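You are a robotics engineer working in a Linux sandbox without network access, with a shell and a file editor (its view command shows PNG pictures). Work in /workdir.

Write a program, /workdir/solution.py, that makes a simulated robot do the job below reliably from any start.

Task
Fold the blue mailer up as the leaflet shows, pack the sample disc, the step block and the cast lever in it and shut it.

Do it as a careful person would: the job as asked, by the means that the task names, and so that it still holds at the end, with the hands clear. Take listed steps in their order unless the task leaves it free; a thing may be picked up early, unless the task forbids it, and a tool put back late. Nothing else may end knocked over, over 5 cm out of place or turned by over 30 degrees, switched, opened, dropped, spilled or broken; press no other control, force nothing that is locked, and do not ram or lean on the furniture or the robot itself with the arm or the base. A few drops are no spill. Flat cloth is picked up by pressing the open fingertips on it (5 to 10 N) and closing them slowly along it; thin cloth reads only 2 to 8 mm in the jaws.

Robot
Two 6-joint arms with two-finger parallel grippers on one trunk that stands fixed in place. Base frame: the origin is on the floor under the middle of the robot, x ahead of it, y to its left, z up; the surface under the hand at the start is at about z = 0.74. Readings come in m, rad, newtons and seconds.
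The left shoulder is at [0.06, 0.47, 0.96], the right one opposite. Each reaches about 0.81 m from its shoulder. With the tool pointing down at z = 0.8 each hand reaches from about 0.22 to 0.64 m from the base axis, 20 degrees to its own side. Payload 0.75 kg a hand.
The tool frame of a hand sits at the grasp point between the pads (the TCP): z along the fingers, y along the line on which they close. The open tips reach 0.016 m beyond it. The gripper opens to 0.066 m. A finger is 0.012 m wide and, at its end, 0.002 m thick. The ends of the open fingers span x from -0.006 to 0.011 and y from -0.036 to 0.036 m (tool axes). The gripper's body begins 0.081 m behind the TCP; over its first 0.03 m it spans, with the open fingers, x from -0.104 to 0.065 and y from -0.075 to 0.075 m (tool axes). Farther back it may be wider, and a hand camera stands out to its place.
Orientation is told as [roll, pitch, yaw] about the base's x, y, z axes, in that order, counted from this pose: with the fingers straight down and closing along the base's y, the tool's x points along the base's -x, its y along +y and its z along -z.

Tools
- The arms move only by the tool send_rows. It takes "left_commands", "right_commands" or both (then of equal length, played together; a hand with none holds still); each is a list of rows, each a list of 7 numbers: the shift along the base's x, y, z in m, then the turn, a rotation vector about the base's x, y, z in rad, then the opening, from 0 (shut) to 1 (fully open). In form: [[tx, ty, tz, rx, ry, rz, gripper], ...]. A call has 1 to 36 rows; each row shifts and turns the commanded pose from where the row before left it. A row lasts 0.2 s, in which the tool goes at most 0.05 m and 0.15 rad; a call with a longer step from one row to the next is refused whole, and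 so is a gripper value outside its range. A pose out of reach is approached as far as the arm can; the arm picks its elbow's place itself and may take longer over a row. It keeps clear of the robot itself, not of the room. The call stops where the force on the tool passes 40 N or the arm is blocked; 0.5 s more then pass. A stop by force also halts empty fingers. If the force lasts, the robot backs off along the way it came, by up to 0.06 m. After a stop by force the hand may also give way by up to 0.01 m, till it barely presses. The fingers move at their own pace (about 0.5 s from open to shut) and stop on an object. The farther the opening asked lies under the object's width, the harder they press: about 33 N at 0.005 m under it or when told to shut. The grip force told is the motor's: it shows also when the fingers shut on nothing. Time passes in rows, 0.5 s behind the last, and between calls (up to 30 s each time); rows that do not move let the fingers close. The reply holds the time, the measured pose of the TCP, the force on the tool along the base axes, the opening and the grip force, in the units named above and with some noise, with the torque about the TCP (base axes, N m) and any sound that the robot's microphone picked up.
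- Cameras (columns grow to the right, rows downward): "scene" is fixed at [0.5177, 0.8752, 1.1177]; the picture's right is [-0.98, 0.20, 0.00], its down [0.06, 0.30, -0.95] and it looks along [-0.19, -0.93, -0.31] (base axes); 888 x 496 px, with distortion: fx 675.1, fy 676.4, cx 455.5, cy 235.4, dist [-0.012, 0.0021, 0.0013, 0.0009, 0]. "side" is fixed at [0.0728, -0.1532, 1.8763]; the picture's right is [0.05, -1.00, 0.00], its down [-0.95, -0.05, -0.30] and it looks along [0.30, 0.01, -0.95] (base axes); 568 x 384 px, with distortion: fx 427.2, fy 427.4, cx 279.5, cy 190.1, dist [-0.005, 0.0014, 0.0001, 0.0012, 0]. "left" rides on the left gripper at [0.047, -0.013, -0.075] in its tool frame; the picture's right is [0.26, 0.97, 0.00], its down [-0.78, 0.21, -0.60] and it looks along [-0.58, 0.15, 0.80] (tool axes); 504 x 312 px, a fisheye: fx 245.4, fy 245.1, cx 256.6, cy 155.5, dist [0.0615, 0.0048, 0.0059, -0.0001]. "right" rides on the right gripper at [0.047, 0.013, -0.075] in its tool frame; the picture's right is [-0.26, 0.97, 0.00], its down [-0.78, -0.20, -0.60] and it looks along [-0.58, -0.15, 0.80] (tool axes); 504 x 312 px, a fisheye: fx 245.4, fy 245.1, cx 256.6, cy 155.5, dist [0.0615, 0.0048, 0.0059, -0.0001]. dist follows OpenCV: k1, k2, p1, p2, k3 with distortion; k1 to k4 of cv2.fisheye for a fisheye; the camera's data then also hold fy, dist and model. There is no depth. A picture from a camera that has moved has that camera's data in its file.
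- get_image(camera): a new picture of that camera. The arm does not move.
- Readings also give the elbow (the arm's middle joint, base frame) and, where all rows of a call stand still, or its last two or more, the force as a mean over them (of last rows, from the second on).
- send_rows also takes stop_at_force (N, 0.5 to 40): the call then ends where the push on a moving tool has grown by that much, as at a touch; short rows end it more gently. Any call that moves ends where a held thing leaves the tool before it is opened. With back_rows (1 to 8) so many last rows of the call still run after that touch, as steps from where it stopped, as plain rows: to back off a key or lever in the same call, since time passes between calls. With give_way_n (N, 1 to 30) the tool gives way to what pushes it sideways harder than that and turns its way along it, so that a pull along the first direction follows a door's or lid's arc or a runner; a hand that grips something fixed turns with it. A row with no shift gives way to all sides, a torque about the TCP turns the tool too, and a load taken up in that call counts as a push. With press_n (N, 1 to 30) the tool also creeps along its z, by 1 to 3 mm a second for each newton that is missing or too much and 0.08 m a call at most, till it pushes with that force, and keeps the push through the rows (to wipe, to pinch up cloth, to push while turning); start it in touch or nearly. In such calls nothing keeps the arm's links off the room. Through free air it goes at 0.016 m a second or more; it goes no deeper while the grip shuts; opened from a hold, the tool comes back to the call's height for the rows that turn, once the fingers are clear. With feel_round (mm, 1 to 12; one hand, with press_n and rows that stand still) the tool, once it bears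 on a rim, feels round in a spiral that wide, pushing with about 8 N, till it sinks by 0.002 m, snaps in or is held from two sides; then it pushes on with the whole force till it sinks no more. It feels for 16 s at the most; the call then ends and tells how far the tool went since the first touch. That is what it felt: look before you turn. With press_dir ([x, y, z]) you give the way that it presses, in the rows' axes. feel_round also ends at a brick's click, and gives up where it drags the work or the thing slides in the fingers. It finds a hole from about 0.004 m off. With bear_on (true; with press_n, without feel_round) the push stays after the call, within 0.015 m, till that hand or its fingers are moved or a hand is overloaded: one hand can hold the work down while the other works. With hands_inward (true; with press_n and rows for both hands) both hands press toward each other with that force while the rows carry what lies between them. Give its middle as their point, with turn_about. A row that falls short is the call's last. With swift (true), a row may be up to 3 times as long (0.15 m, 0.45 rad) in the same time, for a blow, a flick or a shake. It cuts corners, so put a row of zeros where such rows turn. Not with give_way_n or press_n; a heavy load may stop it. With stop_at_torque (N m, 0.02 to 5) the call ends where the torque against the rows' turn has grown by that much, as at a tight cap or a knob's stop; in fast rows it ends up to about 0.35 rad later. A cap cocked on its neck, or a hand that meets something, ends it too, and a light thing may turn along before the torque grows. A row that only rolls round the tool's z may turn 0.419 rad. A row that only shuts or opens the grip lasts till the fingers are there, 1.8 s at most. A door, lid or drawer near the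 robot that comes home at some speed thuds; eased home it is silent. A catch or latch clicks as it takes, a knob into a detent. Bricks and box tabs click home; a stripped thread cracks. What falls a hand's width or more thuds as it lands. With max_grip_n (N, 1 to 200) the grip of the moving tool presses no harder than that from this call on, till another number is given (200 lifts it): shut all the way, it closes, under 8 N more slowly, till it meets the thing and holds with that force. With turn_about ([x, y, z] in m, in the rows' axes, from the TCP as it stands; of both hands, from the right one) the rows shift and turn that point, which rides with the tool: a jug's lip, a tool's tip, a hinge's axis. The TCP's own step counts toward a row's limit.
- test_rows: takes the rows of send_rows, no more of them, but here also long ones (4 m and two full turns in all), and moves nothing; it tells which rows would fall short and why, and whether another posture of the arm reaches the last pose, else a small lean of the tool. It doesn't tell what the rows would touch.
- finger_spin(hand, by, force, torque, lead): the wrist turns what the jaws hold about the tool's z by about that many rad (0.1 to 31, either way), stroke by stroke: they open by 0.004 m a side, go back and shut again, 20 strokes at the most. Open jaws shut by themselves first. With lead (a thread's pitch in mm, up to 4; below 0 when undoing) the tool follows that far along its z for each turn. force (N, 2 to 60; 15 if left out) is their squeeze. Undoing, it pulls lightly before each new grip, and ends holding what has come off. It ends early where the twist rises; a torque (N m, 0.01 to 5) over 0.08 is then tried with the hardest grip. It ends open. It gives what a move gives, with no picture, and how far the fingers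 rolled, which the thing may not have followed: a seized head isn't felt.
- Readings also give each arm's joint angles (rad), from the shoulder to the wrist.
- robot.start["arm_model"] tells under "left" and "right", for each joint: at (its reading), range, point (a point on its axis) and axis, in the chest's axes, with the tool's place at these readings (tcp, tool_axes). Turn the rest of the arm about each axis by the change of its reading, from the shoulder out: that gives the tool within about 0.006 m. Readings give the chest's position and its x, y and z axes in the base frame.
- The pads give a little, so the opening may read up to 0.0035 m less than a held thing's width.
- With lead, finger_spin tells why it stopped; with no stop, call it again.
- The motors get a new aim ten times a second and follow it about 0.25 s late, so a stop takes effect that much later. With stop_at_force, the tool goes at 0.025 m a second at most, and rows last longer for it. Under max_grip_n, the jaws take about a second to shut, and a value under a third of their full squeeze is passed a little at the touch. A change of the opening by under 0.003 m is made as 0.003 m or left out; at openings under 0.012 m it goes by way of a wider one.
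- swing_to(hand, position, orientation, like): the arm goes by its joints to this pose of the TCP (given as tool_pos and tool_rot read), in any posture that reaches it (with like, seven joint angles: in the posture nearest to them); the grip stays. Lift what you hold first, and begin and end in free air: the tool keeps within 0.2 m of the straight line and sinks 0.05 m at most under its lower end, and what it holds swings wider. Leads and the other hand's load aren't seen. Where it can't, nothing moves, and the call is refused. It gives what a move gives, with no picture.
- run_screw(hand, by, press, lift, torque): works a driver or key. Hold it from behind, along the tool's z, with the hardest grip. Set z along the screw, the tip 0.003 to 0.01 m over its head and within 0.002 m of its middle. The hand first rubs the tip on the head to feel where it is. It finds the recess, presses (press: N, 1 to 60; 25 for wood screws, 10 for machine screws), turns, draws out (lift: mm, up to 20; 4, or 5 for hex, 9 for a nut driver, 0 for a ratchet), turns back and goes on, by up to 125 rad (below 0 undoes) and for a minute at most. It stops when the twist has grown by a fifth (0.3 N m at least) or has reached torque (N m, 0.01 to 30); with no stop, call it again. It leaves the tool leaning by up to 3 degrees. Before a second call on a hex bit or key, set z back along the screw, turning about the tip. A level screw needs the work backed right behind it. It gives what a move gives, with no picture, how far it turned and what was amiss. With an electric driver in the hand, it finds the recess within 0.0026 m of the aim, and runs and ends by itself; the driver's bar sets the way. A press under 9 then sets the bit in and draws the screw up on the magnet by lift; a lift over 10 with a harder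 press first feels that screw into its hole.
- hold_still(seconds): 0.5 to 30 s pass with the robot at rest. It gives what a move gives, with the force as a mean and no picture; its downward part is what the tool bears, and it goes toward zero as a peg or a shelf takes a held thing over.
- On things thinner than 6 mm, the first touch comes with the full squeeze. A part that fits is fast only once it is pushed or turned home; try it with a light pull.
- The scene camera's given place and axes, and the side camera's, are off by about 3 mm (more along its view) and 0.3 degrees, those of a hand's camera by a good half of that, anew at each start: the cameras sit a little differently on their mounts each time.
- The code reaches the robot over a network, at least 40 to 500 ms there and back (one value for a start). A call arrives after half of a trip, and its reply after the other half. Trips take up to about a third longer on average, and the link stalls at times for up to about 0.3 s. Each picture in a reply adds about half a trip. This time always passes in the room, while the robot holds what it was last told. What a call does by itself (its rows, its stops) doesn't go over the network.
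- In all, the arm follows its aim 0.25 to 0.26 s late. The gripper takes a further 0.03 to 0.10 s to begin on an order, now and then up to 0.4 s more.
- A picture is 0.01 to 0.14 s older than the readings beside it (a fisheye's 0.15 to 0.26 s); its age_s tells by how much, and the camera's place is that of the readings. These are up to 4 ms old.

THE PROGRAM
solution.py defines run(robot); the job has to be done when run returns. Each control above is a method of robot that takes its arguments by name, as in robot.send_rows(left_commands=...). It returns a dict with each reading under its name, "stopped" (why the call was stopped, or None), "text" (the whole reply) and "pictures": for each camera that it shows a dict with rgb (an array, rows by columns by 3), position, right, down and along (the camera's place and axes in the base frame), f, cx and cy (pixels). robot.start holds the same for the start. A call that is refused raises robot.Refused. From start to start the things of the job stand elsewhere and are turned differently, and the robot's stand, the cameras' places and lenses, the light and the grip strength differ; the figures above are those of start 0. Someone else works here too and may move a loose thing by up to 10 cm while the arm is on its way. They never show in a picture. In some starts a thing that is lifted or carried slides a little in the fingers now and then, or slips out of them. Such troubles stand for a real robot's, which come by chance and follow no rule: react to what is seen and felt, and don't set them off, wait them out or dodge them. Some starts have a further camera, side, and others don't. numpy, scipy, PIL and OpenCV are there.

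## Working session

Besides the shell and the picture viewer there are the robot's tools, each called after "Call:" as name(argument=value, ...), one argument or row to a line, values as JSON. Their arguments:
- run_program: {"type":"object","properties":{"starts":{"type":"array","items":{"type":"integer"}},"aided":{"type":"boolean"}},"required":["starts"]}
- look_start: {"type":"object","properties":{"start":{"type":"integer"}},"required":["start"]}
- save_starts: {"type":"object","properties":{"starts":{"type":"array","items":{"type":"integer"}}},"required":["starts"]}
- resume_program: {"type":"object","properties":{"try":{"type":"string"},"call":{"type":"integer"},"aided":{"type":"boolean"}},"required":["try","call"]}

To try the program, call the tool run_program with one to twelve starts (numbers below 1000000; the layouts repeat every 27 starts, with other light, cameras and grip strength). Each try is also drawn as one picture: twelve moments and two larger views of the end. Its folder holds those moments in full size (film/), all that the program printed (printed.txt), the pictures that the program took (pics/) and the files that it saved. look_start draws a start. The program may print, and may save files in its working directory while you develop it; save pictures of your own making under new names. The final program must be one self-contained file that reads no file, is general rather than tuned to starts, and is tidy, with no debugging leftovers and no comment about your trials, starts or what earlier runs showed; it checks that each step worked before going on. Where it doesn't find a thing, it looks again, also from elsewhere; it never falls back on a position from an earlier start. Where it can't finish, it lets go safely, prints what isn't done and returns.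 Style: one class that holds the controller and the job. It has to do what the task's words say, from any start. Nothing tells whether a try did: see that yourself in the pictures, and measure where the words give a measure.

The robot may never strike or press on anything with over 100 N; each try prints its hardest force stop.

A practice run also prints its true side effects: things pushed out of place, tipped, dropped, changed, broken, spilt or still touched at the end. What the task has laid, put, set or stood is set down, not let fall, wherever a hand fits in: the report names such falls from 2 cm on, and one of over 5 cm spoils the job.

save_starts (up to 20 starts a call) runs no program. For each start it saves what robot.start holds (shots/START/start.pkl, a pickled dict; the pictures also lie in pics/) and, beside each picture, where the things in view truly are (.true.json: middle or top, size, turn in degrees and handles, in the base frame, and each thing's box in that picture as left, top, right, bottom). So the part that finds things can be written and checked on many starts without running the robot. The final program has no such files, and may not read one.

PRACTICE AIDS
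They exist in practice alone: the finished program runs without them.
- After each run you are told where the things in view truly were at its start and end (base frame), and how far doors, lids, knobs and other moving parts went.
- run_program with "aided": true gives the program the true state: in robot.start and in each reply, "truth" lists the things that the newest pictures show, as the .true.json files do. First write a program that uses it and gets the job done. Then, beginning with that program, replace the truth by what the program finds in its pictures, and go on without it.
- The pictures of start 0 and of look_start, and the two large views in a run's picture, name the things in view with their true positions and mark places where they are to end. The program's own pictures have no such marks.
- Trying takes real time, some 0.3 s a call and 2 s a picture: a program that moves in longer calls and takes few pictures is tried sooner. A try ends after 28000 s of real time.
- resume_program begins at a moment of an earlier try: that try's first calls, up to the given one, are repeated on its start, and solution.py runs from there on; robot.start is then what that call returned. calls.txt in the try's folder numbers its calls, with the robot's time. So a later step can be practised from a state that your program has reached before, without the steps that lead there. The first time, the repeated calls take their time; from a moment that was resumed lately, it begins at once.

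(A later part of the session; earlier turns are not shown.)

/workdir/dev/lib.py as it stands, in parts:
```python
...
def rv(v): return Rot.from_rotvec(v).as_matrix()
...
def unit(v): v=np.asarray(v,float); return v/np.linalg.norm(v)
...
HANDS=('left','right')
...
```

```bash
cd /workdir && cat dev/model.py && cat dev/all.py && cat mont.py
```

```text
# ---------------------------------------------------------------- mailer model
def _panels():
    P={'base':(None,None,None,[(-61.5,-98.3),(61.5,-98.3),(61.5,98.3),(-61.5,98.3)]),
       'front':('base',(-61.5,0),(0,1),[(-61.5,-95),(-61.5,95),(-130.7,95),(-130.7,-95)]),
       'back':('base',(61.5,0),(0,-1),[(61.5,-95),(130.7,-95),(130.7,95),(61.5,95)]),
       'lid':('back',(130.7,0),(0,-1),[(130.7,-87.2),(250.4,-87.2),(250.4,87.2),(130.7,87.2)]),
       'tuck':('lid',(250.4,0),(0,-1),[(250.4,-82.5),(291,-82.5),(302,-79.5),(310,-71.5),(313,-60.5),(313,60.5),(310,71.5),(302,79.5),(291,82.5),(250.4,82.5)])}
    ear=[(65,95),(128.5,95),(126,128.5),(112.5,152.5),(68,152.5),(65,149)]
    for s,k in((1,'L'),(-1,'R')):
        def add(n,par,y,pts): P[n+k]=(par,(0,s*y),(s,0),[(a,s*b) for a,b in pts])
        add('outer','base',98.3,[(-63,98.3),(63,98.3),(63,167.2),(-63,167.2)])
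        add('top','outer'+k,167.2,[(-58.5,167.2),(58.5,167.2),(58.5,174.1),(-58.5,174.1)])
        add('inner','top'+k,174.1,[(-58.5,174.1),(58.5,174.1),(55.7,242),(-55.7,242)])
        add('bear','back',95,ear); add('fear','front',95,[(-a,b) for a,b in ear])
        add('wing','lid',87.2,[(134.5,87.2),(243.5,87.2),(222.5,147),(184.5,147),(165,132),(152,119),(143,108),(137,97)])
    out={}
    for n,(par,o,ax,pts) in P.items():
        pts=np.array(pts)/1000
        if np.sum(pts[:,0]*np.roll(pts[:,1],-1)-pts[:,1]*np.roll(pts[:,0],-1))<0: pts=pts[::-1]
        out[n]=(par,None if o is None else np.array([*o,0])/1000,None if ax is None else np.array([*ax,0.]),pts)
    return out
PANELS=_panels(); NAMES=list(PANELS); HALF=.0014; TABLE=.74
TRUE={'front':'front wall','back':'back wall','lid':'lid','tuck':'tuck flap'}
for k,w in(('L','left'),('R','right')):
    TRUE.update({'outer'+k:w+' outer wall','top'+k:w+' wall top','inner'+k:w+' inner wall','bear'+k:w+' back ear','fear'+k:w+' front ear','wing'+k:w+' lid wing'})
def frames(st):
    F={'base':(Rz(D(st['yaw'])),np.array([st['x'],st['y'],TABLE+HALF]))}
    for n in NAMES[1:]:
        par,o,ax,_=PANELS[n]; R,t=F[par]; Q=rv(ax*D(st.get(n,0.))); F[n]=(R@Q,t+R@(o-Q@o))
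    return F
def _samples(step=.005):
    out=[]
    for i,n in enumerate(NAMES):
        pts=PANELS[n][3]
        for a,b in zip(pts,np.roll(pts,-1,0)):
            L=np.linalg.norm(b-a); m=max(1,int(L/step)); t=(b-a)/L
            out+=[(i,*(a+(b-a)*(j+.5)/m),*t) for j in range(m)]
    out=np.array(out); return out[:,0].astype(int),np.c_[out[:,1:3],np.zeros(len(out))],np.c_[out[:,3:5],np.zeros(len(out))]
SI,SP,ST=_samples()
def cast(F,o,rays,grow=0.):
    """depth and panel of the first hit of each ray"""
    best=np.full(len(rays),np.inf); who=np.full(len(rays),-1)
    for i,n in enumerate(NAMES):
        R,t=F[n]; a=R.T@(o-t); d=rays@R; pts=PANELS[n][3]
        s=(np.sign(a[2])*HALF-a[2])/np.where(np.abs(d[:,2])<1e-9,1e-9,d[:,2]); q=a[:2]+s[:,None]*d[:,:2]
        e=np.roll(pts,-1,0)-pts; nn=np.c_[e[:,1],-e[:,0]]/np.linalg.norm(e,axis=1)[:,None]
        ok=(s>0)&(s<best)&((q@nn.T-(pts*nn).sum(1)).max(1)<grow)
        best[ok]=s[ok]; who[ok]=i
    return best,who
def outline(F,cam):
    """visible edge samples: index, local point, image normal, silhouette flag"""
    Rs=np.array([F[n][0] for n in NAMES]); ts=np.array([F[n][1] for n in NAMES])
    side=np.sign(np.einsum('nj,nj->n',Rs[:,:,2],cam.p-ts))
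    loc=SP+np.outer(side[SI],[0,0,HALF]); P=np.einsum('nij,nj->ni',Rs[SI],loc)+ts[SI]
    T=np.einsum('nij,nj->ni',Rs[SI],ST); uv=cam.proj(P); tu=cam.proj(P+T*.001)-uv
    ln=np.linalg.norm(tu,axis=1)+1e-9; nu=np.c_[-tu[:,1],tu[:,0]]/ln[:,None]*side[SI][:,None]
    h,w=cam.rgb.shape[:2]; dist=np.linalg.norm(P-cam.p,axis=1)
    ok=(uv[:,0]>3)&(uv[:,0]<w-4)&(uv[:,1]>3)&(uv[:,1]<h-4)&((P-cam.p)@cam.R[:,2]>.01)
    i=np.nonzero(ok)[0]
    if not len(i): return i,loc[i],uv[i],nu[i],np.zeros(0,bool)
    d0,_=cast(F,cam.p,(P[i]-cam.p)/dist[i,None]); 
    d1,w1=cast(F,cam.p,cam.rays(uv[i]+3*nu[i]),.0015); d2,w2=cast(F,cam.p,cam.rays(uv[i]-2*nu[i]))
    vis=(d0>dist[i]-.004)&(w2>=0); i=i[vis]
    return i,loc[i],uv[i],nu[i],(w1<0)[vis]
def prep(cam):
    if not hasattr(cam,'blue'):
        im=cv2.GaussianBlur(cam.rgb.astype(np.float32),(0,0),.7); s=im.sum(-1)
        b=(im[...,2]-im[...,0])/(s+20); lv=np.percentile(b[b>.13],60) if (b>.13).sum()>50 else .25
        cam.blue=b/lv; cam.lum=s/3
        cam.dark=((cam.lum<.4*np.percentile(cam.lum,90))&(np.abs(cam.blue)<.4)).astype(np.float32)
def along(img,uv,nu,s):
    q=(uv[:,None]+s[None,:,None]*nu[:,None]).astype(np.float32)
    return cv2.remap(img,q[...,0],q[...,1],cv2.INTER_LINEAR,borderMode=cv2.BORDER_REPLICATE)
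def match(cam,uv,nu,reach):
    s=np.arange(-reach-5,reach+5.1,1.); b=along(cam.blue,uv,nu,s); dk=along(cam.dark,uv,nu,s)
    k=np.arange(4,len(s)-6)
    hit=(b[:,k]>=.5)&(b[:,k+1]<.5)&(b[:,k-2]>.6)&(b[:,k+3]<.35)&(dk[:,k+4]+dk[:,k+6]<1.2)
    off=s[k]+(b[:,k]-.5)/np.maximum(b[:,k]-b[:,k+1],1e-6)
    j=np.where(hit,np.abs(off),1e9).argmin(1); r=np.arange(len(uv))
    return hit[r,j],off[r,j]
import copy
def moved(cam,c,about):
    m=copy.copy(cam); Q=rv(c[3:]); m.R=Q@cam.R; m.p=about+Q@(cam.p-about)+c[:3]; return m
def fit(st,views,free,reaches=(24,14,8,5,3,3)):
    """views: [cam, pivot, correction(6), sigma(6) or None]; free: {name: sigma}"""
    st=dict(st); st0=dict(st); keys=list(free); cor=[np.array(v[2],float) for v in views]
    for v in views: prep(v[0])
    mov=[j for j,v in enumerate(views) if v[3] is not None]
    sig=np.concatenate([[free[k] for k in keys]]+[views[j][3] for j in mov]); x=np.zeros(len(sig))
    def unpack(x):
        d=x*sig; s=dict(st0); s.update({k:st0.get(k,0.)+d[i] for i,k in enumerate(keys)}); c=list(cor)
        for i,j in enumerate(mov): c[j]=cor[j]+d[len(keys)+6*i:len(keys)+6*i+6]
        return s,c
    for reach in reaches:
        s,c=unpack(x); F=frames(s); obs=[]; tot=0
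        for v,cj in zip(views,c):
            cam=moved(v[0],cj,v[1]); i,loc,uv,nu,sil=outline(F,cam); i,loc,uv,nu=i[sil],loc[sil],uv[sil],nu[sil]
            if not len(i): obs.append(None); continue
            ok,off=match(cam,uv,nu,reach); tot+=(along(cam.dark,uv,nu,np.array([-2.,4.])).max(1)<.5).sum()
            obs.append((SI[i[ok]],loc[ok],nu[ok],(uv*nu).sum(1)[ok]+off[ok]))
        def res(x):
            s,c=unpack(x); F=frames(s); Rs=np.array([F[n][0] for n in NAMES]); ts=np.array([F[n][1] for n in NAMES]); out=[np.zeros(0)]
            for v,cj,o in zip(views,c,obs):
                if o is not None: out.append((moved(v[0],cj,v[1]).proj(np.einsum('nij,nj->ni',Rs[o[0]],o[1])+ts[o[0]])*o[2]).sum(1)-o[3])
            return np.concatenate(out)
        r=res(x); J=np.stack([(res(x+e*1e-3)-r)/1e-3 for e in np.eye(len(x))],1); dx=np.zeros(len(x)); sc=max(reach/4,.8)
        for _ in range(6):
            w=1/(1+((r+J@dx)/sc)**2)/(3*sc)**2; H=J.T@(J*w[:,None])+np.eye(len(x)); dx=-np.linalg.solve(H,J.T@(w*r)+x)
        x=x+dx
    r=res(x); s,c=unpack(x)
    return s,c,dict(n=len(r),good=int((np.abs(r)<1.5).sum()),tot=int(tot),rms=float(np.sqrt(np.mean(np.minimum(r*r,4)))) if len(r) else 9,sd=np.sqrt(np.diag(np.linalg.inv(H)))*sig)
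def overlay(st,cam,scale=2):
    prep(cam); i,loc,uv,nu,sil=outline(frames(st),cam); im=cv2.resize(cam.rgb[...,::-1],None,fx=scale,fy=scale,interpolation=cv2.INTER_CUBIC)
    for q,s in zip(uv,sil): cv2.circle(im,tuple(int(round((v+.5)*scale-.5)) for v in q),1,(0,0,255) if s else (0,255,255),-1)
    return im
def truestate(T,old=None):
    m=T['blue mailer']; st=dict(old or {}); st.update(x=m['centre'][0],y=m['centre'][1],yaw=m['yaw']+90.)
    for k,n in TRUE.items():
        if n in T: st[k]=T[n]['now']
    A=[];B=[];F=frames(st)
    cen={'front':(-96,0),'back':(96,0),'outerL':(0,133),'outerR':(0,-133),'innerL':(0,208),'innerR':(0,-208),'topL':(0,170.7),'topR':(0,-170.7),'lid':(190.6,0)}
    for k,c in cen.items():
        if TRUE[k] in T and T[TRUE[k]]['n']==m['n'] and all(T.get(TRUE[p],{}).get('n')==m['n'] for p in chain(k)): A.append((F[k][0]@[c[0]/1000,c[1]/1000,0]+F[k][1])[:2]); B.append(T[TRUE[k]]['centre'][:2])
    if len(A)>2:
        A=np.array(A)-m['centre'][:2]; B=np.array(B)-m['centre'][:2]
        st['yaw']+=float(np.clip(np.degrees(np.sum(A[:,0]*B[:,1]-A[:,1]*B[:,0])/np.sum(A*A)),-.5,.5))
    return st
def chain(k): return [] if k=='base' else [k]+chain(PANELS[k][0])
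# ---------------------------------------------------------------- arm
def ik(h,p,R):
    """reach, shoulder, forearm roll, wrist pitch, wrist roll (deg), elbow, wrist"""
    W=p-.2*R[:,2]-0*R[:,0]; d=W-SH[h]; L=np.linalg.norm(d); u=unit([d[0],d[1],0])
    c=np.clip((L*L+.3059**2-.09)/(2*L*.3059),-1,1); el=np.arcsin(d[2]/L)+np.arccos(c)
    E=SH[h]+.3059*(u*np.cos(el)+[0,0,np.sin(el)]); f=unit(W-E); n=np.cross([0,0,1],u); z=R[:,2]
    m=unit(np.cross(f,z)); pitch=np.degrees(np.arccos(f@z))
    r1=np.degrees(np.arctan2(np.cross(n,m)@f,n@m)); r2=np.degrees(np.arctan2(np.cross(m,R[:,1])@z,m@R[:,1]))
    return L,90-np.degrees(el),r1,pitch,r2,E,W
def gripper(w,h='left'):
    def box(x0,x1,y0,y1,z0,z1): return np.array([(x,y,z) for x in(x0,x1) for y in(y0,y1) for z in(z0,z1)],float)
    G={}; a=w*500
    for s in(1,-1):
        G['finger%+d'%s]=np.array([(x,s*(a+y),z) for z,xs,ys in((16,(-1,10),(0,1.5)),(-30,(-20,22),(2,21)),(-50,(-26,27),(3,26)),(-76,(-20,20),(5,25))) for x in xs for y in ys],float)
    c=-13 if h=='left' else 13
    G.update(rail=box(-30,20,-76,76,-101,-77),motor=box(-40,14,-30,30,-135,-100),wrist=box(-25,25,-35,35,-225,-135),d405=box(-106,-40,-24,24,-132,-90),fish=box(20,60,c-11,c+11,-100,-76))
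    return {k:v/1000 for k,v in G.items()}
exec(open('/workdir/dev/lib.py').read()); exec(open('/workdir/dev/model.py').read())
import sys,glob; sys.path.insert(0,'/workdir')
from mont import mont
def loadp(f):
    d,last,truth=pickle.load(open(f,'rb')); return Cam(d),last,truth
import sys,cv2,numpy as np
def mont(files,cols,out,scale=1.0,labels=None):
    ims=[]
    for i,f in enumerate(files):
        im=cv2.imread(f) if isinstance(f,str) else f
        if im is None: im=np.zeros((100,100,3),np.uint8)
        im=cv2.resize(im,None,fx=scale,fy=scale,interpolation=cv2.INTER_AREA if scale<1 else cv2.INTER_CUBIC)
        l=labels[i] if labels else (f[-32:] if isinstance(f,str) else '')
        cv2.putText(im,l,(3,12),cv2.FONT_HERSHEY_SIMPLEX,0.4,(0,255,255),1)
        ims.append(im)
    h=max(i.shape[0] for i in ims);w=max(i.shape[1] for i in ims)
    rows=(len(ims)+cols-1)//cols
    M=np.zeros((rows*h,cols*w,3),np.uint8)
    for k,i in enumerate(ims): M[k//cols*h:k//cols*h+i.shape[0],k%cols*w:k%cols*w+i.shape[1]]=i
    cv2.imwrite(out,M)
if __name__=='__main__':
    mont(sys.argv[4:],int(sys.argv[2]),sys.argv[1],float(sys.argv[3]))
```

View /workdir/start0/pics/000_scene.png

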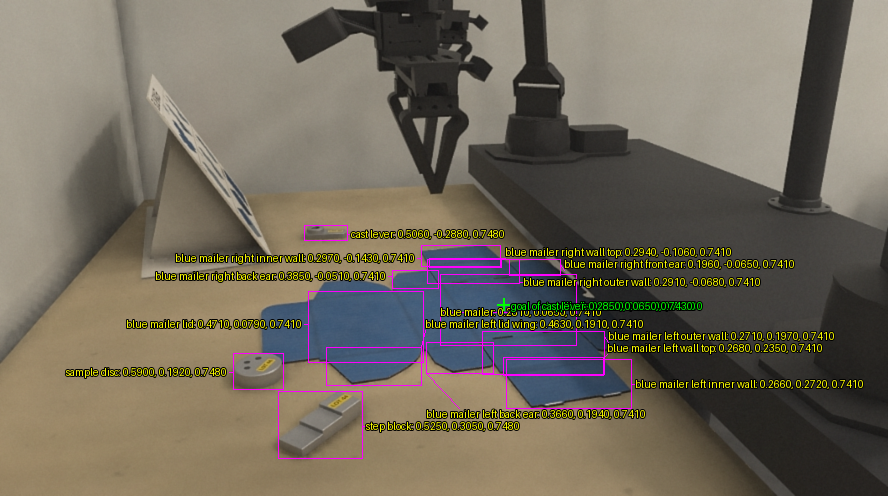

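View /workdir/start0/pics/000_side.png

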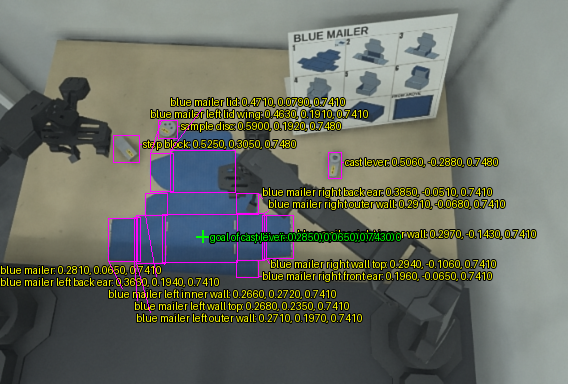

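```bash
cd /workdir && sed -n '/^def run/,$p' solution.py; ls runs/00*; cat runs/009_start20/calls.txt | tail -30; python3 -c "
import pickle,numpy as np
np.set_printoptions(precision=4,suppress=True,linewidth=200)
d=pickle.load(open('dev/cal.pkl','rb')); print(len(d)); print(d[0])
s=pickle.load(open('shots/20/start.pkl','rb')); print(s.keys()); print(s['arm_model'])
"
```

```text
def run(robot):
    b=Bot(robot); rng=np.random.default_rng(1)
    b.move(left=[([.35,.35,1.0],aim(0,0),1)],right=[([.35,-.35,1.0],aim(0,0),1)]); b.snap('scene','side')
    P,yaw=b.box()
    for h,s in(('left',1),('right',-1)):
        for (x,y,z,az,t,ro) in [(0,250,50,-90,55,-90),(0,250,50,-90,20,-90),(0,230,70,-90,0,-90),(0,200,90,-90,45,0),(0,150,70,-90,45,0),(60,150,70,-90,55,0),(-50,150,70,-70,45,0),(-50,100,70,-60,20,0),(0,50,100,-50,10,0),(100,150,100,-60,30,0),(170,170,70,-60,45,0),(100,200,120,-90,10,0),(0,250,50,-90,55,-90),(0,150,70,-90,45,0)]:
            R=aim(s*az,t,s*ro); p=tcp(P(x,s*y,z+10),R); 
            b.go(h,(p,R),wait=2); b.snap(h)
        b.go(h,([.35,s*.35,1.0],aim(0,0),1))
runs/003_start0:
calls.txt
film
film.png
pics
printed.txt
solution.py

runs/004_start20:
calls.txt
film
film.png
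pics
printed.txt
solution.py
state.pkl

runs/005_start20:
calls.txt
film
film.png
p019_side.pkl
p019_side.png
pics
printed.txt
solution.py
state.pkl

runs/006_start20:
calls.txt
film
film.png
p019_side.pkl
p019_side.png
p020_scene.pkl
p020_scene.png
p021_left.pkl
p021_left.png
p022_right.pkl
p022_right.png
p029_scene.pkl
p029_scene.png
p030_left.pkl
p030_left.png
p039_scene.pkl
p039_scene.png
p040_left.pkl
p040_left.png
pics
printed.txt
solution.py
state.pkl

runs/007_start20:
calls.txt
film
film.png
p042_left.pkl
p042_left.png
p045_left.pkl
p045_left.png
p048_left.pkl
p048_left.png
p052_left.pkl
p052_left.png
p055_left.pkl
p055_left.png
p056_side.pkl
p056_side.png
pics
printed.txt
solution.py
state.pkl

runs/008_start20:
calls.txt
film
film.png
p063_side.pkl
p063_side.png
p066_side.pkl
p066_side.png
p069_side.pkl
p069_side.png
p072_side.pkl
p072_side.png
p075_side.pkl
p075_side.png
p078_side.pkl
p078_side.png
p081_side.pkl
p081_side.png
pics
printed.txt
solution.py
state.pkl

runs/009_start20:
calls.txt
film
film.png
p074_side.pkl
p074_side.png
p075_scene.pkl
p075_scene.png
pics
printed.txt
solution.py
state.pkl
57 55.5 s send_rows
58 56.4 s send_rows
59 58.0 s send_rows
60 59.3 s send_rows
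61 60.8 s send_rows
62 62.5 s send_rows
63 64.3 s send_rows
64 66.2 s send_rows
65 68.2 s send_rows
66 70.4 s send_rows
67 72.5 s send_rows
68 74.8 s send_rows
69 77.1 s send_rows
70 79.7 s send_rows
71 82.3 s send_rows
72 85.0 s send_rows
73 87.8 s send_rows
74 88.0 s get_image
75 88.3 s get_image
76 91.1 s send_rows
77 111.8 s hold_still
78 114.9 s send_rows
79 135.6 s hold_still
80 138.3 s send_rows
81 141.1 s send_rows
82 143.8 s send_rows
83 146.5 s send_rows
84 149.2 s send_rows
85 152.0 s send_rows
86 154.7 s send_rows
56
('010_start20', 'left', array([-0.0066, -0.0031, -0.0013, -0.0085, -0.0022, -0.0767]), array([-0.028,  0.415,  0.   ,  2.379,  1.323,  1.004, -1.159]), array([0.3359, 0.3015, 0.804 ]), array([[-0.9999, -0.0064,  0.0126],
       [-0.014 ,  0.5751, -0.8179],
       [-0.002 , -0.818 , -0.5752]]))
dict_keys(['stopped', 'text', 't', 'left_tool_pos', 'left_tool_rot', 'left_contact_force', 'left_ft_torque', 'left_width', 'left_grip_force', 'left_joint angles', 'left_elbow', 'right_tool_pos', 'right_tool_rot', 'right_contact_force', 'right_ft_torque', 'right_width', 'right_grip_force', 'right_joint angles', 'right_elbow', 'chest position', 'chest axes', 'pictures', 'arm_model'])
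{'left': {'at': [0.34505, 0.1412, 0.0, 1.7085, -0.00122, 1.30778, 0.34208], 'range': [[-3.05433, 3.05433], [-1.81514, 1.22173], [0.0, 0.0], [0.03491, 3.10669], [-3.05433, 3.05433], [-1.8326, 2.19911], [-3.05433, 3.05433]], 'point': [[0.06, 0.47, -0.0481], [0.06, 0.47, 0.0], [0.06, 0.47, 0.0], [0.1552, 0.4358, 0.2886], [0.3362, 0.3708, 0.2336], [0.4266, 0.3382, 0.206], [0.4251, 0.3389, 0.1013]], 'axis': [[0.0, 0.0, -1.0], [0.3382, 0.9411, 0.0], [0.0, 0.0, 0.0], [0.3382, 0.9411, 0.0], [-0.9047, 0.3251, 0.2753], [0.3385, 0.941, 0.0012], [0.0146, -0.0066, 0.9999]], 'slides': [False, False, False, False, False, False, False], 'tcp': [0.4238, 0.3395, 0.0063], 'tool_axes': [[-0.9999, 0.0024, 0.0138], [0.0025, 1.0, 0.0065], [-0.0138, 0.0066, -0.9999]]}, 'right': {'at': [1.06919, 0.36652, 0.0, 1.09432, 0.00087, 1.69506, 1.06343], 'range': [[-3.05433, 3.05433], [-1.81514, 1.22173], [0.0, 0.0], [0.03491, 3.10669], [-3.05433, 3.05433], [-1.8326, 2.19911], [-3.05433, 3.05433]], 'point': [[0.06, -0.47, -0.048], [0.06, -0.47, 0.0], [0.06, -0.47, 0.0], [0.1384, -0.327, 0.2587], [0.234, -0.1527, 0.2807], [0.2818, -0.0655, 0.2917], [0.281, -0.0668, 0.1869]], 'axis': [[0.0, 0.0, 1.0], [-0.8768, 0.4808, 0.0], [0.0, 0.0, 0.0], [-0.8768, 0.4808, 0.0], [0.4779, 0.8715, 0.1098], [-0.8769, 0.4807, 0.0009], [-0.0077, -0.0121, -0.9999]], 'slides': [False, False, False, False, False, False, False], 'tcp': [0.2803, -0.0679, 0.092], 'tool_axes': [[-1.0, -0.0051, 0.007], [-0.0052, 0.9999, -0.0121], [-0.0069, -0.0121, -0.9999]]}}
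```

```bash
cd /workdir && for r in runs/00[5-9]_start20; do echo == $r; ls $r | head -20 | tr '\n' ' '; echo; tail -n 25 $r/printed.txt | cut -c1-220; done
```

```text
== runs/005_start20
calls.txt film film.png p019_side.pkl p019_side.png pics printed.txt solution.py state.pkl 
   tip [0.3348 0.3034 0.7598]
 13  l p [0.3368 0.2977 0.7933] err [-3.2 -0.5  4.3] [-0.4  0.3  0.5] F [-0.5  1.   1.9] w 0.066
   tip [0.3349 0.3039 0.7562]
 14  l p [0.3368 0.2975 0.7892] err [-3.2 -0.7  4.2] [-0.4  0.3  0.6] F [-1.2 -0.6  1.8] w 0.066
   tip [0.3349 0.3037 0.7521]
 15  l p [0.3374 0.2975 0.7856] err [-2.6 -0.7  4.6] [-0.4  0.3  0.7] F [-1.2  0.3  1.2] w 0.066
   tip [0.3355 0.3037 0.7485]
 16  l p [0.3376 0.2977 0.7817] err [-2.4 -0.5  4.7] [-0.4  0.3  0.7] F [-1.4  1.4  1.8] w 0.066
   tip [0.3357 0.3039 0.7446]
 17  l p [0.3382 0.2977 0.778 ] err [-1.8 -0.5  5. ] [-0.4  0.3  0.7] F [-1.7  1.   1.9] w 0.0658
   tip [0.3363 0.3039 0.7409]
 18  l p [0.3386 0.2984 0.7763] err [-1.4  0.2  7.3] [-0.6  0.4  1. ] F [-3.4  2.3 11.5] w 0.0646
   tip [0.3366 0.3045 0.7392]
Traceback (most recent call last):
  File "solution.py", line 125, in run
    b.snap('side','scene','left','right'); b.angles()
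    ~~~~~~^^^^^^^^^^^^^^^^^^^^^^^^^^^^^^^
  File "solution.py", line 112, in snap
    pickle.dump((im,s.last,s.truth),open(f'p{s.n:03d}_{c}.pkl','wb'))
    ~~~~~~~~~~~^^^^^^^^^^^^^^^^^^^^^^^^^^^^^^^^^^^^^^^^^^^^^^^^^^^^^^
_pickle.PicklingError: Can't pickle <class '<run_path>.Cam'>: import of module '<run_path>' failed
== runs/006_start20
calls.txt film film.png p019_side.pkl p019_side.png p020_scene.pkl p020_scene.png p021_left.pkl p021_left.png p022_right.pkl p022_right.png p029_scene.pkl p029_scene.png p030_left.pkl p030_left.png p039_scene.pkl p039_scene.png p040_left.pkl p040_left.png pics 
 24  [0.327, 0.055, 0.741] -93.0 0 
 25  l p [0.3404 0.2971 0.7767] err [ 1.1 10.9  5.7] [-0.4  1.4  2.3] F [-8.6 15.  15.4] w 0.065
 25  [0.327, 0.055, 0.741] -93.0 0 
 26  l p [0.3412 0.2969 0.7766] err [ 2.1 14.7  5.6] [-0.4  1.6  2.8] F [-10.1  20.7  18.8] w 0.0648
 26  [0.327, 0.055, 0.741] -93.0 0 
 27  l p [0.3418 0.2967 0.7766] err [ 2.9 18.5  5.6] [-0.4  1.9  3.4] F [-10.8  23.2  21.5] w 0.0648
 27  [0.328, 0.054, 0.741] -93.0 0 
 28  l p [0.3427 0.2962 0.7765] err [ 4.  22.   5.5] [-0.3  2.   3.9] F [-12.3  28.   25.5] w 0.0646
 28  [0.328, 0.054, 0.741] -93.0 0 
 31  l p [0.3438 0.295  0.7768] err [ 5.2 21.8  1.8] [0.  2.  4.2] F [-7.5 23.5 16.1] w 0.0656
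 31  [0.329, 0.053, 0.741] -93.0 0 
 32  l p [0.345  0.2941 0.7773] err [ 6.4 21.9 -1.7] [0.5 1.7 4.3] F [-1.4 17.9  3.4] w 0.066
 32  [0.329, 0.052, 0.741] -94.0 0 
 33  l p [0.3455 0.2935 0.7778] err [ 7.  22.3 -5.2] [0.8 1.4 4.2] F [-0.2 17.4 -1.6] w 0.066
 33  [0.33, 0.052, 0.741] -94.0 0 
 34  l p [0.3481 0.2928 0.7827] err [ 9.6 22.6 -4.3] [0.8 0.9 4.4] F [ 0.4 16.8 -2.5] w 0.066
 34  [0.331, 0.051, 0.741] -94.0 0 LIW=2 LWT=2
 35  l p [0.3492 0.2915 0.7864] err [10.8 22.3 -4.6] [0.7 0.7 4.5] F [ 0.2 16.2 -1.2] w 0.066
 35  [0.331, 0.051, 0.741] -94.0 0 LIW=4 LWT=3 ROW=0
 36  l p [0.3493 0.2907 0.7914] err [10.9 22.5 -3.6] [0.8 0.6 4.5] F [ 1.  16.5  0.4] w 0.066
 36  [0.332, 0.051, 0.741] -94.0 0 LIW=6 LWT=5 ROW=0
 37  l p [0.3495 0.2894 0.7963] err [11.2 22.2 -2.7] [0.8 0.5 4.5] F [ 0.  17.   1.7] w 0.066
 37  [0.332, 0.051, 0.741] -94.0 0 LIW=8 LWT=7 ROW=0
 38  l p [0.3495 0.2882 0.8001] err [11.2 22.  -2.9] [0.8 0.5 4.4] F [ 0.2 16.7  2.1] w 0.066
 38  [0.332, 0.05, 0.741] -94.0 0 LIW=10 LWT=8 ROW=0
== runs/007_start20
calls.txt film film.png p042_left.pkl p042_left.png p045_left.pkl p045_left.png p048_left.pkl p048_left.png p052_left.pkl p052_left.png p055_left.pkl p055_left.png p056_side.pkl p056_side.png pics printed.txt solution.py state.pkl 
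 39  l p [0.3526 0.2832 0.8086] err [ 3.5 18.2 -4.4] [0.7 1.3 3.6] F [-3.1 13.4  1.8] w 0.066
 39  [0.333, 0.049, 0.741] -95.0 0 LIW=14 LWT=12 ROW=1
 40  l p [0.3536 0.2717 0.8255] err [ 5.1 16.7 -1.5] [0.4 1.1 3.5] F [-1.6 12.2  6.8] w 0.066
 40  [0.333, 0.049, 0.741] -95.0 0 LIW=30 LWT=12 ROW=1
 41  l p [0.3517 0.2536 0.8396] err [ 4.1 10.6  2.6] [-0.4  0.6  2.6] F [-0.8  8.3  7.9] w 0.0652
 41  [0.333, 0.049, 0.741] -95.0 0 LIW=56 LWT=7 ROW=1
 43  l p [0.3524 0.2918 0.8386] err [ 1.3 -1.1  1.6] [-0.1  0.1  1.1] F [1.  0.2 0.4] w 0.066
 43  [0.333, 0.049, 0.741] -95.0 0 LIW=25 ROW=1
 44 rest [0.333, 0.049, 0.741] -95.0 0 LIW=25 ROW=1
 46  l p [0.3489 0.3009 0.7893] err [-2.9 -2.   4.3] [-0.4  0.3  0.5] F [-1.3  0.   1.5] w 0.066
 46  [0.333, 0.05, 0.741] -95.0 0 LIW=25 ROW=1
 47  l p [0.3456 0.2586 0.7894] err [-3.1  0.6  4.4] [-0.3  0.2  0.5] F [-1.2  0.3  1.3] w 0.066
 47  [0.333, 0.05, 0.741] -95.0 0 LIW=25 ROW=1
 49  l p [0.3426 0.2373 0.7941] err [-4.3  4.3 -2.9] [0.2 1.4 0.9] F [ 0.5  2.  -3.2] w 0.066
 49  [0.333, 0.05, 0.741] -95.0 0 LIW=29 LOW=6 LWT=3 ROW=1
 50  l p [0.344  0.2219 0.8112] err [-1.5  8.8 -5.8] [0.6 1.4 1.7] F [ 0.1  5.4 -2.7] w 0.066
 50  [0.334, 0.05, 0.741] -95.0 0 LIW=32 LOW=23 LWT=5 ROW=1
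 51  l p [0.3429 0.2013 0.8328] err [-1.2  8.2 -4.2] [0.3 1.7 1.9] F [-2.6  7.   2.4] w 0.066
 51  [0.334, 0.05, 0.741] -95.0 0 LIW=26 LOW=46 LWT=2 ROW=1
 53  l p [0.3521 0.2721 0.8024] err [ 2.4 -0.8  5.4] [-0.1 -0.4  1. ] F [-0.9 -0.9  0.9] w 0.066
 53  [0.334, 0.05, 0.741] -95.0 0 LIW=26 LOW=19 LWT=1 ROW=1
 54 rest [0.334, 0.05, 0.741] -95.0 0 LIW=26 LOW=19 LWT=1 ROW=1
== runs/008_start20
calls.txt film film.png p063_side.pkl p063_side.png p066_side.pkl p066_side.png p069_side.pkl p069_side.png p072_side.pkl p072_side.png p075_side.pkl p075_side.png p078_side.pkl p078_side.png p081_side.pkl p081_side.png pics printed.txt solution.py 
 65  l p [0.3515 0.2094 0.7903] err [ 2.  -0.2  5.7] [-0.  -0.3  1.1] F [ 1.4 -0.4  0.7] w 0.0
 65  [0.333, 0.048, 0.741] -95.0 0 LIW=24 LOW=47 LWT=1 RBE=1 RFE=1 ROW=0
 67  l p [0.3413 0.151  0.7992] err [-2.8  3.8 -1.2] [0.5 0.6 0.7] F [-1.7  3.9  0.6] w 0.0
 67  [0.333, 0.048, 0.743] -95.0 1 LIW=24 LOW=110 LWT=1 RBE=1 RFE=1 ROW=1
 68  l p [0.3518 0.2016 0.7965] err [ 2.9 -1.3  3.9] [ 0.1 -0.1  1.1] F [ 1.1 -0.5  0.5] w 0.0
 68  [0.333, 0.048, 0.741] -95.0 0 LIW=24 LOW=55 LWT=1 RBE=1 RFE=1 ROW=0
 70  l p [0.3414 0.14   0.7974] err [-1.6  5.3  2.2] [0.3 0.3 0.9] F [-0.9  2.9  0.8] w 0.0
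 70  [0.333, 0.048, 0.742] -95.0 0 LIW=24 LOW=121 LWT=1 RBE=1 RFE=1 ROW=1
 71  l p [0.3462 0.1913 0.7997] err [-1.6  0.8 -2.4] [0.6 0.9 1.1] F [ 1.9 -1.1 -2.3] w 0.0
 71  [0.333, 0.048, 0.741] -95.0 0 LIW=24 LOW=65 LWT=1 RBE=1 RFE=1 ROW=1
 73  l p [0.3402 0.1293 0.7899] err [-1.8  5.3  3. ] [0.3 0.4 1.1] F [-2.1  3.3  2.5] w 0.0
 73  [0.333, 0.048, 0.741] -95.0 0 LIW=24 LOW=136 LWT=1 RBE=1 RFE=1 ROW=1
 74  l p [0.346  0.1768 0.8042] err [-0.6  0.7 -3.9] [0.7 0.9 1.2] F [ 2.6 -1.2 -2.7] w 0.0
 74  [0.333, 0.048, 0.741] -95.0 0 LIW=24 LOW=81 LWT=1 RBE=1 RFE=1 ROW=1
 76  l p [0.3434 0.123  0.7849] err [2.1 7.3 8.7] [-0.3 -0.1  1.1] F [-6.8 12.  16.3] w 0.0
 76  [0.335, 0.046, 0.741] -95.0 0 LIW=24 LOW=142 LWT=1 RBE=1 RFE=1
 77  l p [0.3447 0.1623 0.8075] err [-0.5  1.7 -2.7] [0.7 0.7 1. ] F [ 2.6 -0.2 -2.6] w 0.0
 77  [0.335, 0.046, 0.741] -95.0 0 LIW=24 LOW=94 LWT=1 RBE=1 RFE=1
   # 79 ['stops so far: 1, the hardest at 40 N', 'stopped in row 5 (left hand): the force on the tool passed its limit at 40 N (the readings are from after the stop); the commanded pose is now the measured one']
 79  l p [0.3489 0.1167 0.7856] err [0. 0. 0.] [0. 0. 0.] F [-2.7  5.7  7.4] w 0.0
 79  [0.342, 0.039, 0.741] -96.0 0 LBE=1 LIW=24 LOW=141 LWT=1 RBE=1 RFE=1
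   # 80 ['stops so far: 1, the hardest at 40 N']
 80  l p [0.3444 0.1462 0.8014] err [ 0.5  1.1 -6.7] [0.6 0.3 0.2] F [ 2.4 -0.8 -2.7] w 0.0
 80  [0.342, 0.039, 0.742] -96.0 0 LBE=1 LIW=24 LOW=105 LWT=1 RBE=1 RFE=1
 82 rest [0.342, 0.03, 0.741] -94.0 0 LBE=1 LIW=24 LOW=95 LWT=1 RBE=1 RFE=1
== runs/009_start20
calls.txt film film.png p074_side.pkl p074_side.png p075_scene.pkl p075_scene.png pics printed.txt solution.py state.pkl 
 70 rest [0.334, 0.049, 0.741] -95.0 0 LIW=24 LOW=61 LWT=1 RBE=1 RFE=1 ROW=1
 71 max [0.334, 0.049, 0.741] -95.0 0 LIW=24 LOW=138 LWT=1 RBE=1 RFE=1 ROW=1
 71  l p [0.3411 0.1277 0.7892] err [-0.9  3.7  2.3] [0.3 0.4 1. ] F [-1.8  3.7  2. ] w 0.0
 72 rest [0.334, 0.049, 0.741] -95.0 0 LIW=24 LOW=69 LWT=1 RBE=1 RFE=1 ROW=1
 73 max [0.335, 0.048, 0.741] -96.0 0 LIW=24 LOW=142 LWT=1 RBE=1 RFE=1
 73  l p [0.3414 0.1251 0.7858] err [-0.1  6.9  5.8] [0.1 0.2 0.8] F [-6.3 10.9 12.9] w 0.0
 76 rest [0.335, 0.048, 0.741] -96.0 0 LIW=24 LOW=77 LWT=1 RBE=1 RFE=1
 77 rest [0.336, 0.049, 0.741] -96.0 0 LIW=24 LOW=77 LWT=1 RBE=1 RFE=1
   # 78 ['stops so far: 1, the hardest at 40 N', 'stopped in row 10 (right hand): the force on the tool passed its limit at 40 N (the readings are from after the stop); the commanded pose is now the measured one']
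 78 max [0.337, 0.047, 0.741] -96.0 0 LIW=24 LOW=140 LWT=1 RBE=1 RFE=1
 79 max [0.337, 0.047, 0.741] -96.0 0 LIW=24 LOW=140 LWT=1 RBE=1 RFE=1
   # 80 ['stops so far: 1, the hardest at 40 N']
 80 rest [0.338, 0.046, 0.741] -96.0 0 LIW=24 LOW=82 LWT=1 RBE=1 RFE=1
   # 81 ['stops so far: 1, the hardest at 40 N']
 81 max [0.339, 0.038, 0.741] -96.0 0 LIW=24 LOW=140 LWT=1 RBE=1 RFE=1
   # 82 ['stops so far: 1, the hardest at 40 N']
 82 rest [0.339, 0.038, 0.741] -96.0 0 LIW=24 LOW=82 LWT=0 RBE=1 RFE=1
   # 83 ['stops so far: 1, the hardest at 40 N']
 83 max [0.341, 0.03, 0.741] -95.0 0 LIW=24 LOW=134 LWT=0 RBE=1 RFE=1
   # 84 ['stops so far: 1, the hardest at 40 N']
 84 rest [0.342, 0.029, 0.742] -95.0 0 LIW=24 LOW=82 LWT=0 RBE=1 RFE=1
   # 85 ['stops so far: 1, the hardest at 40 N']
 85 max [0.342, 0.023, 0.741] -96.0 0 LIW=24 LOW=130 LWT=0 RBE=1 RFE=1
   # 86 ['stops so far: 1, the hardest at 40 N']
 86 rest [0.343, 0.023, 0.741] -96.0 0 LIW=24 LOW=82 LWT=0 RBE=1 RFE=1
```

```bash
cd /workdir && for r in 004 006 007 008; do echo == $r; sed -n '/^def run/,$p' runs/${r}_start20/solution.py; done; cat shots/20/pics/000_side.true.json | python3 -c "
import json,sys
d=json.load(sys.stdin)
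d=d if isinstance(d,list) else d.get('things',d)
for t in d[:3]+d[-4:]: print(t)
"
```

```text
== 004
def run(robot):
    b=Bot(robot)
    P,yaw=b.box()
    b.move(left=[([.35,.35,1.0],aim(0,0),0)],right=[([.35,-.35,1.0],aim(0,0),0)]); b.show('left'); b.show('right')
    b.pic('side','scene','left','right')
    # leaflet
    b.go('right',([.42,-.36,.93],aim(10,15),1),wait=2); b.show('right'); b.pic('right')
    b.go('right',([.47,-.36,.90],aim(10,15),1),wait=2); b.show('right'); b.pic('right')
    b.go('right',([.35,-.35,1.0],aim(0,0),1))
    for p,az,t in [([.33,.2,.88],-45,-20),([.3,.1,.88],-60,-15),([.40,.1,.88],-50,-10),([.40,.1,.92],-50,0),([.45,.15,.86],-40,0),([.3,.25,.82],-60,-20),([.3,.15,.82],-90,-20)]:
        b.go('left',(p,aim(az,t),1),wait=2); b.show('left'); b.pic('left')
    for az,t,g in [(0,0,1),(90,0,1),(90,0,0),(90,0,.5)]:
        b.go('left',([.43,.5,.92],aim(az-12,t),g),wait=2); b.show('left'); b.pic('scene','left')
== 006
def run(robot):
    b=Bot(robot,('005_start20',17))
    P,yaw=b.box()
    b.rel('left',[0,0,-.002]); b.show('left')
    b.snap('side','scene','left','right'); b.angles()
    for i in range(6):
        b.rel('left',P(0,-4,0)-P(0,0,0)); b.show('left'); b.angles()
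    b.snap('scene','left')
    for i in range(8):
        b.rel('left',P(0,-1,4)-P(0,0,0)); b.show('left'); b.angles()
    b.snap('scene','left')
== 007
def run(robot):
    b=Bot(robot,('006_start20',38))
    P,yaw=b.box()
    Rl=b.cmd['left'][1]; y=lowy(Rl)
    def T(yy,z,**k): b.go('left',(tcp(P(0,yy,z),Rl,y),Rl),v=.1,**k); b.show('left'); b.angles()
    T(222,36);T(212,50);T(200,60)
    b.snap('left')
    T(250,60); b.call('hold_still',seconds=2); b.angles('rest'); b.snap('left')
    T(260,8); T(215,8); b.snap('left')
    T(190,20); T(170,40); T(150,60); b.snap('left');
    T(230,20); b.call('hold_still',seconds=2); b.angles('rest'); b.snap('left','side')
== 008
def run(robot):
    b=Bot(robot,('007_start20',56))
    P,yaw=b.box()
    Rl=b.cmd['left'][1]; y=lowy(Rl); Rr=b.cmd['right'][1]
    b.go('right',(tcp(P(0,-25,30),Rr),),(tcp(P(0,-85,30),Rr),),(tcp(P(0,-85,-4),Rr),),v=.08)
    def T(*pts,**k): b.go('left',*[(tcp(P(0,yy,z),Rl,y),Rl,0) for yy,z in pts],v=.1,**k); b.show('left'); b.angles()
    b.go('left',(tcp(P(0,260,25),Rl,y),Rl)); y=0; T((260,25)); T((200,25),(150,35))
    def arc(a,r=52): return (98+r*np.cos(D(a)),1+r*np.sin(D(a)))
    for a in (75,90,105,120,135,150,165):
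        T(*[arc(x) for x in np.arange(max(45,a-60),a+1,15)]); T(arc(a-30,56),arc(max(a-60,35),60)); b.snap('side')
    b.call('hold_still',seconds=20); b.angles('rest')
{'name': 'blue mailer', 'centre': [0.325, 0.051, 0.741], 'size': [0.196, 0.123, 0.003], 'yaw': -93.0, 'tilt': 0, 'foot_top_z': [0.74, 0.743], 'box': [187, 190, 275, 250]}
{'name': 'sample disc', 'centre': [0.596, 0.25, 0.748], 'size': [0.05, 0.05, 0.016], 'yaw': -76.0, 'tilt': 0, 'foot_top_z': [0.74, 0.756], 'box': [150, 98, 172, 119]}
{'name': 'blue mailer inside', 'top': [0.329, 0.051, 0.743], 'size': [0.152, 0.096], 'yaw': -93.0}
{'name': 'blue mailer right wall top', 'centre': [0.316, -0.12, 0.741], 'moves': 'turns', 'axis': [-1.0, 0.05, 0.0], 'pivot': [0.316, -0.116, 0.741], 'now': 0.0, 'shut_open': [90.0, 0.0], 'box': [302, 230, 306, 252]}
{'name': 'blue mailer right inner wall', 'centre': [0.314, -0.157, 0.741], 'handles': [[0.313, -0.183, 0.741]], 'moves': 'turns', 'axis': [-1.0, 0.05, 0.0], 'pivot': [0.316, -0.123, 0.741], 'now': 0.0, 'shut_open': [90.0, 0.0], 'box': [305, 232, 336, 254]}
{'name': 'blue mailer left front ear', 'centre': [0.236, 0.178, 0.741], 'handles': [[0.241, 0.2, 0.741]], 'moves': 'turns', 'axis': [1.0, -0.05, 0.0], 'pivot': [0.233, 0.15, 0.741], 'now': -0.0, 'shut_open': [90.0, 0.0], 'box': [161, 241, 188, 271]}
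{'name': 'blue mailer right back ear', 'centre': [0.413, -0.076, 0.741], 'handles': [[0.408, -0.098, 0.741]], 'moves': 'turns', 'axis': [-1.0, 0.05, 0.0], 'pivot': [0.417, -0.049, 0.741], 'now': 0.0, 'shut_open': [90.0, 0.0]}
```

```bash
cd /workdir && ls v; python3 - <<'EOF'
exec(open('dev/all.py').read())
d=pickle.load(open('dev/cal.pkl','rb'))
# fit constant joint offsets to the camera corrections
st={20:pickle.load(open('shots/20/start.pkl','rb')),10:pickle.load(open('shots/10/start.pkl','rb'))}
def fk(am,q):
    pts=np.array(am['point'])+[0,0,.96]; ax=np.array(am['axis']); p=np.array(am['tcp'])+[0,0,.96]; R=np.array(am['tool_axes']).T
    dq=np.array(q)-am['at']; A=np.eye(3); t=np.zeros(3); J=[]
    for i in range(7):
        if i==2: continue
        a=A@ax[i]; o=A@pts[i]+t; J.append((a,o))
        Q=rv(unit(a)*dq[i]); A=Q@A; t=o+Q@(t-o)
    return A@p+t,A@R,J
for run in ('010_start20','010_start10'):
  for h in HANDS:
    am=st[int(run[-2:])]['arm_model'][h]; A=[];B=[]
    for r,hh,c,q,tip,R in d:
        if r!=run or hh!=h: continue
        p,Rf,J=fk(am,q)
        M=np.array([np.r_[np.cross(a,tip-o),a] for a,o in J]).T
        M=np.c_[M,np.r_[R,np.zeros((3,3))],np.r_[np.zeros((3,3)),R]]
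        A.append(M);B.append(c)
    A=np.array(A);B=np.array(B); W=np.array([1000]*3+[57.3*2]*3)
    for name,cols in(('joint',6),('joint+cam',12)):
        AA=(A[:,:,:cols]*W[None,:,None]).reshape(-1,cols); BB=(B*W).ravel()
        reg=np.diag([1/.05]*6+[1/.002]*3+[1/.004]*3)[:cols,:cols]*.5
        x=np.linalg.lstsq(np.r_[AA,reg],np.r_[BB,np.zeros(cols)],rcond=None)[0]
        res=(BB-AA@x).reshape(-1,6)
        print(run,h,name,np.degrees(x[:6]).round(2),(x[6:9]*1000).round(1),np.degrees(x[9:]).round(2),'rms',np.sqrt((res**2).mean(0)).round(2),'raw',np.sqrt(((B*W)**2).mean(0)).round(1))
    print(res.round(1))
EOF
```

```text
a.png
b.png
010_start20 left joint [ 0.54  0.73 -1.18 -3.2   1.78 -0.46] [] [] rms [0.67 1.49 0.93 0.75 0.55 0.4 ] raw [5.2 4.7 1.8 3.6 1.2 8.3]
010_start20 left joint+cam [ 0.7   0.76 -0.95 -3.09  1.69 -0.52] [-1.6  1.8 -0.9] [ 0.02 -0.05 -0.  ] rms [0.61 1.02 0.66 0.76 0.29 0.28] raw [5.2 4.7 1.8 3.6 1.2 8.3]
[[ 0.7 -0.8  0.1  0.   0.2  0. ]
 [ 0.9  0.9 -1.2 -0.7  0.9  0.1]
 [-0.4 -1.2  1.6  2.6  0.2  0.6]
 [-0.1  0.3 -0.4 -0.4  0.1 -0.2]
 [-0.4  0.1 -0.3 -0.3  0.  -0.3]
 [-0.1 -1.1  0.5 -0.3  0.   0.1]
 [-0.9  2.6 -0.6 -0.2  0.2 -0.4]
 [ 0.1  1.4 -0.3 -0.   0.1 -0.2]
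 [ 0.4 -0.2  0.7  0.3  0.3 -0.4]
 [ 0.7 -0.1 -0.4 -0.1 -0.  -0.2]
 [ 0.7 -0.8  0.1 -0.1  0.1 -0. ]
 [ 0.9  0.1  0.5 -0.2  0.3 -0.4]
 [ 0.8 -1.   0.4 -0.   0.2 -0. ]
 [-0.5 -0.1 -0.4 -0.4  0.1 -0.3]]
010_start20 right joint [-0.77 -0.25 -0.01  1.37  0.39 -2.23] [] [] rms [1.01 1.05 1.03 0.67 0.36 0.42] raw [5.8 2.6 3.8 2.  2.4 1.1]
010_start20 right joint+cam [-0.67  0.    0.07  1.39  0.32 -2.31] [-2.6 -0.6 -1.4] [-0.12 -0.41 -0.02] rms [0.54 0.61 0.42 0.53 0.22 0.27] raw [5.8 2.6 3.8 2.  2.4 1.1]
[[ 0.4  0.2 -0.5  0.6  0.1  0.3]
 [ 0.4 -0.2 -0.9  0.4  0.5 -0.3]
 [-0.3  0.6 -0.3 -1.6 -0.4 -0.6]
 [ 0.2 -0.7  0.2  0.2 -0.1  0.3]
 [-0.3  0.1  0.3  0.1 -0.2  0.1]
 [-0.3  0.7  0.1  0.  -0.1 -0.1]
 [-0.1 -1.2  0.2  0.1 -0.2  0.4]
 [-0.6 -0.9 -0.2  0.4  0.2  0.1]
 [-0.6  0.2  0.6 -0.1 -0.2  0. ]
 [ 0.8  0.1  0.2  0.3 -0.   0.2]
 [ 0.   0.7 -0.   0.3  0.  -0.4]
 [ 0.7 -0.9 -0.1  0.1 -0.1  0.1]
 [ 0.9  0.2 -0.8  0.8 -0.1  0.3]
 [-0.7 -0.4  0.4  0.  -0.2  0.1]]
010_start10 left joint [ 1.23 -0.64  1.36 -3.34 -1.51 -1.97] [] [] rms [2.05 1.98 1.44 0.85 0.44 0.83] raw [11.7  4.   7.1  5.   5.1  9.6]
010_start10 left joint+cam [ 1.2   0.06  0.53 -3.53 -1.18 -1.8 ] [ 2.4 -2.1 -2.7] [-0.06 -0.03  0.02] rms [1.52 0.89 1.51 0.61 0.47 0.66] raw [11.7  4.   7.1  5.   5.1  9.6]
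[[ 3.4 -1.1 -2.9 -0.7 -0.1 -1.3]
 [-0.6 -0.2 -2.2 -0.2 -0.9  0.6]
 [-0.9  1.6  1.  -1.5  0.2  1.1]
 [-0.2  1.4  0.1 -0.2 -0.1 -0.2]
 [-0.4  0.4 -0.2 -0.2 -0.1 -0.2]
 [-0.6  0.2 -0.3 -0.1 -0.  -0.1]
 [-0.8 -0.3  0.5 -0.6 -0.4 -0. ]
 [-1.8 -0.3  0.2  0.3 -0.7  0.5]
 [-1.5  0.5  0.9  0.5 -1.   0.5]
 [-0.7  0.2  0.2  0.1 -0.5  0.4]
 [-0.8  0.   0.6 -0.3 -0.4  0.1]
 [ 0.5  1.7  2.6  1.  -0.6  0.7]
 [ 3.4 -1.3 -3.1 -0.7 -0.1 -1.3]
 [-0.3  0.5 -0.6 -0.1 -0.1 -0.2]]
010_start10 right joint [-0.24 -0.25  0.3   0.54  0.12  1.48] [] [] rms [0.42 0.62 0.56 0.81 0.34 0.36] raw [0.7 1.5 1.2 1.7 2.5 3.2]
010_start10 right joint+cam [-0.24 -0.2   0.24  0.51  0.08  1.49] [ 0.3  0.4 -0.2] [-0.32 -0.29  0.02] rms [0.35 0.38 0.61 0.33 0.12 0.17] raw [0.7 1.5 1.2 1.7 2.5 3.2]
[[-0.5  0.   0.2  0.5  0.3  0.1]
 [ 0.5  0.2 -1.6  0.3  0.1  0.3]
 [-0.1  0.2 -0.8 -0.5  0.1  0. ]
 [-0.  -0.7  0.1  0.3 -0.   0.1]
 [ 0.1 -0.4  0.1  0.3 -0.1  0.2]
 [ 0.1  0.3  0.3  0.2 -0.  -0.2]
 [-0.6 -0.6  0.4 -0.1  0.   0.1]
 [-0.4 -0.1  0.5 -0.1 -0.  -0.1]
 [-0.3  0.3  0.7 -0.1  0.1  0.1]
 [ 0.3 -0.1  0.4  0.1  0.1 -0.2]
 [ 0.3  0.4 -0.3  0.2  0.2 -0.4]
 [ 0.3 -0.6  0.1  0.3  0.   0.1]
 [ 0.6  0.4 -0.8  0.6  0.1  0.1]
 [-0.2 -0.2  0.1  0.3 -0.1  0.1]]
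```

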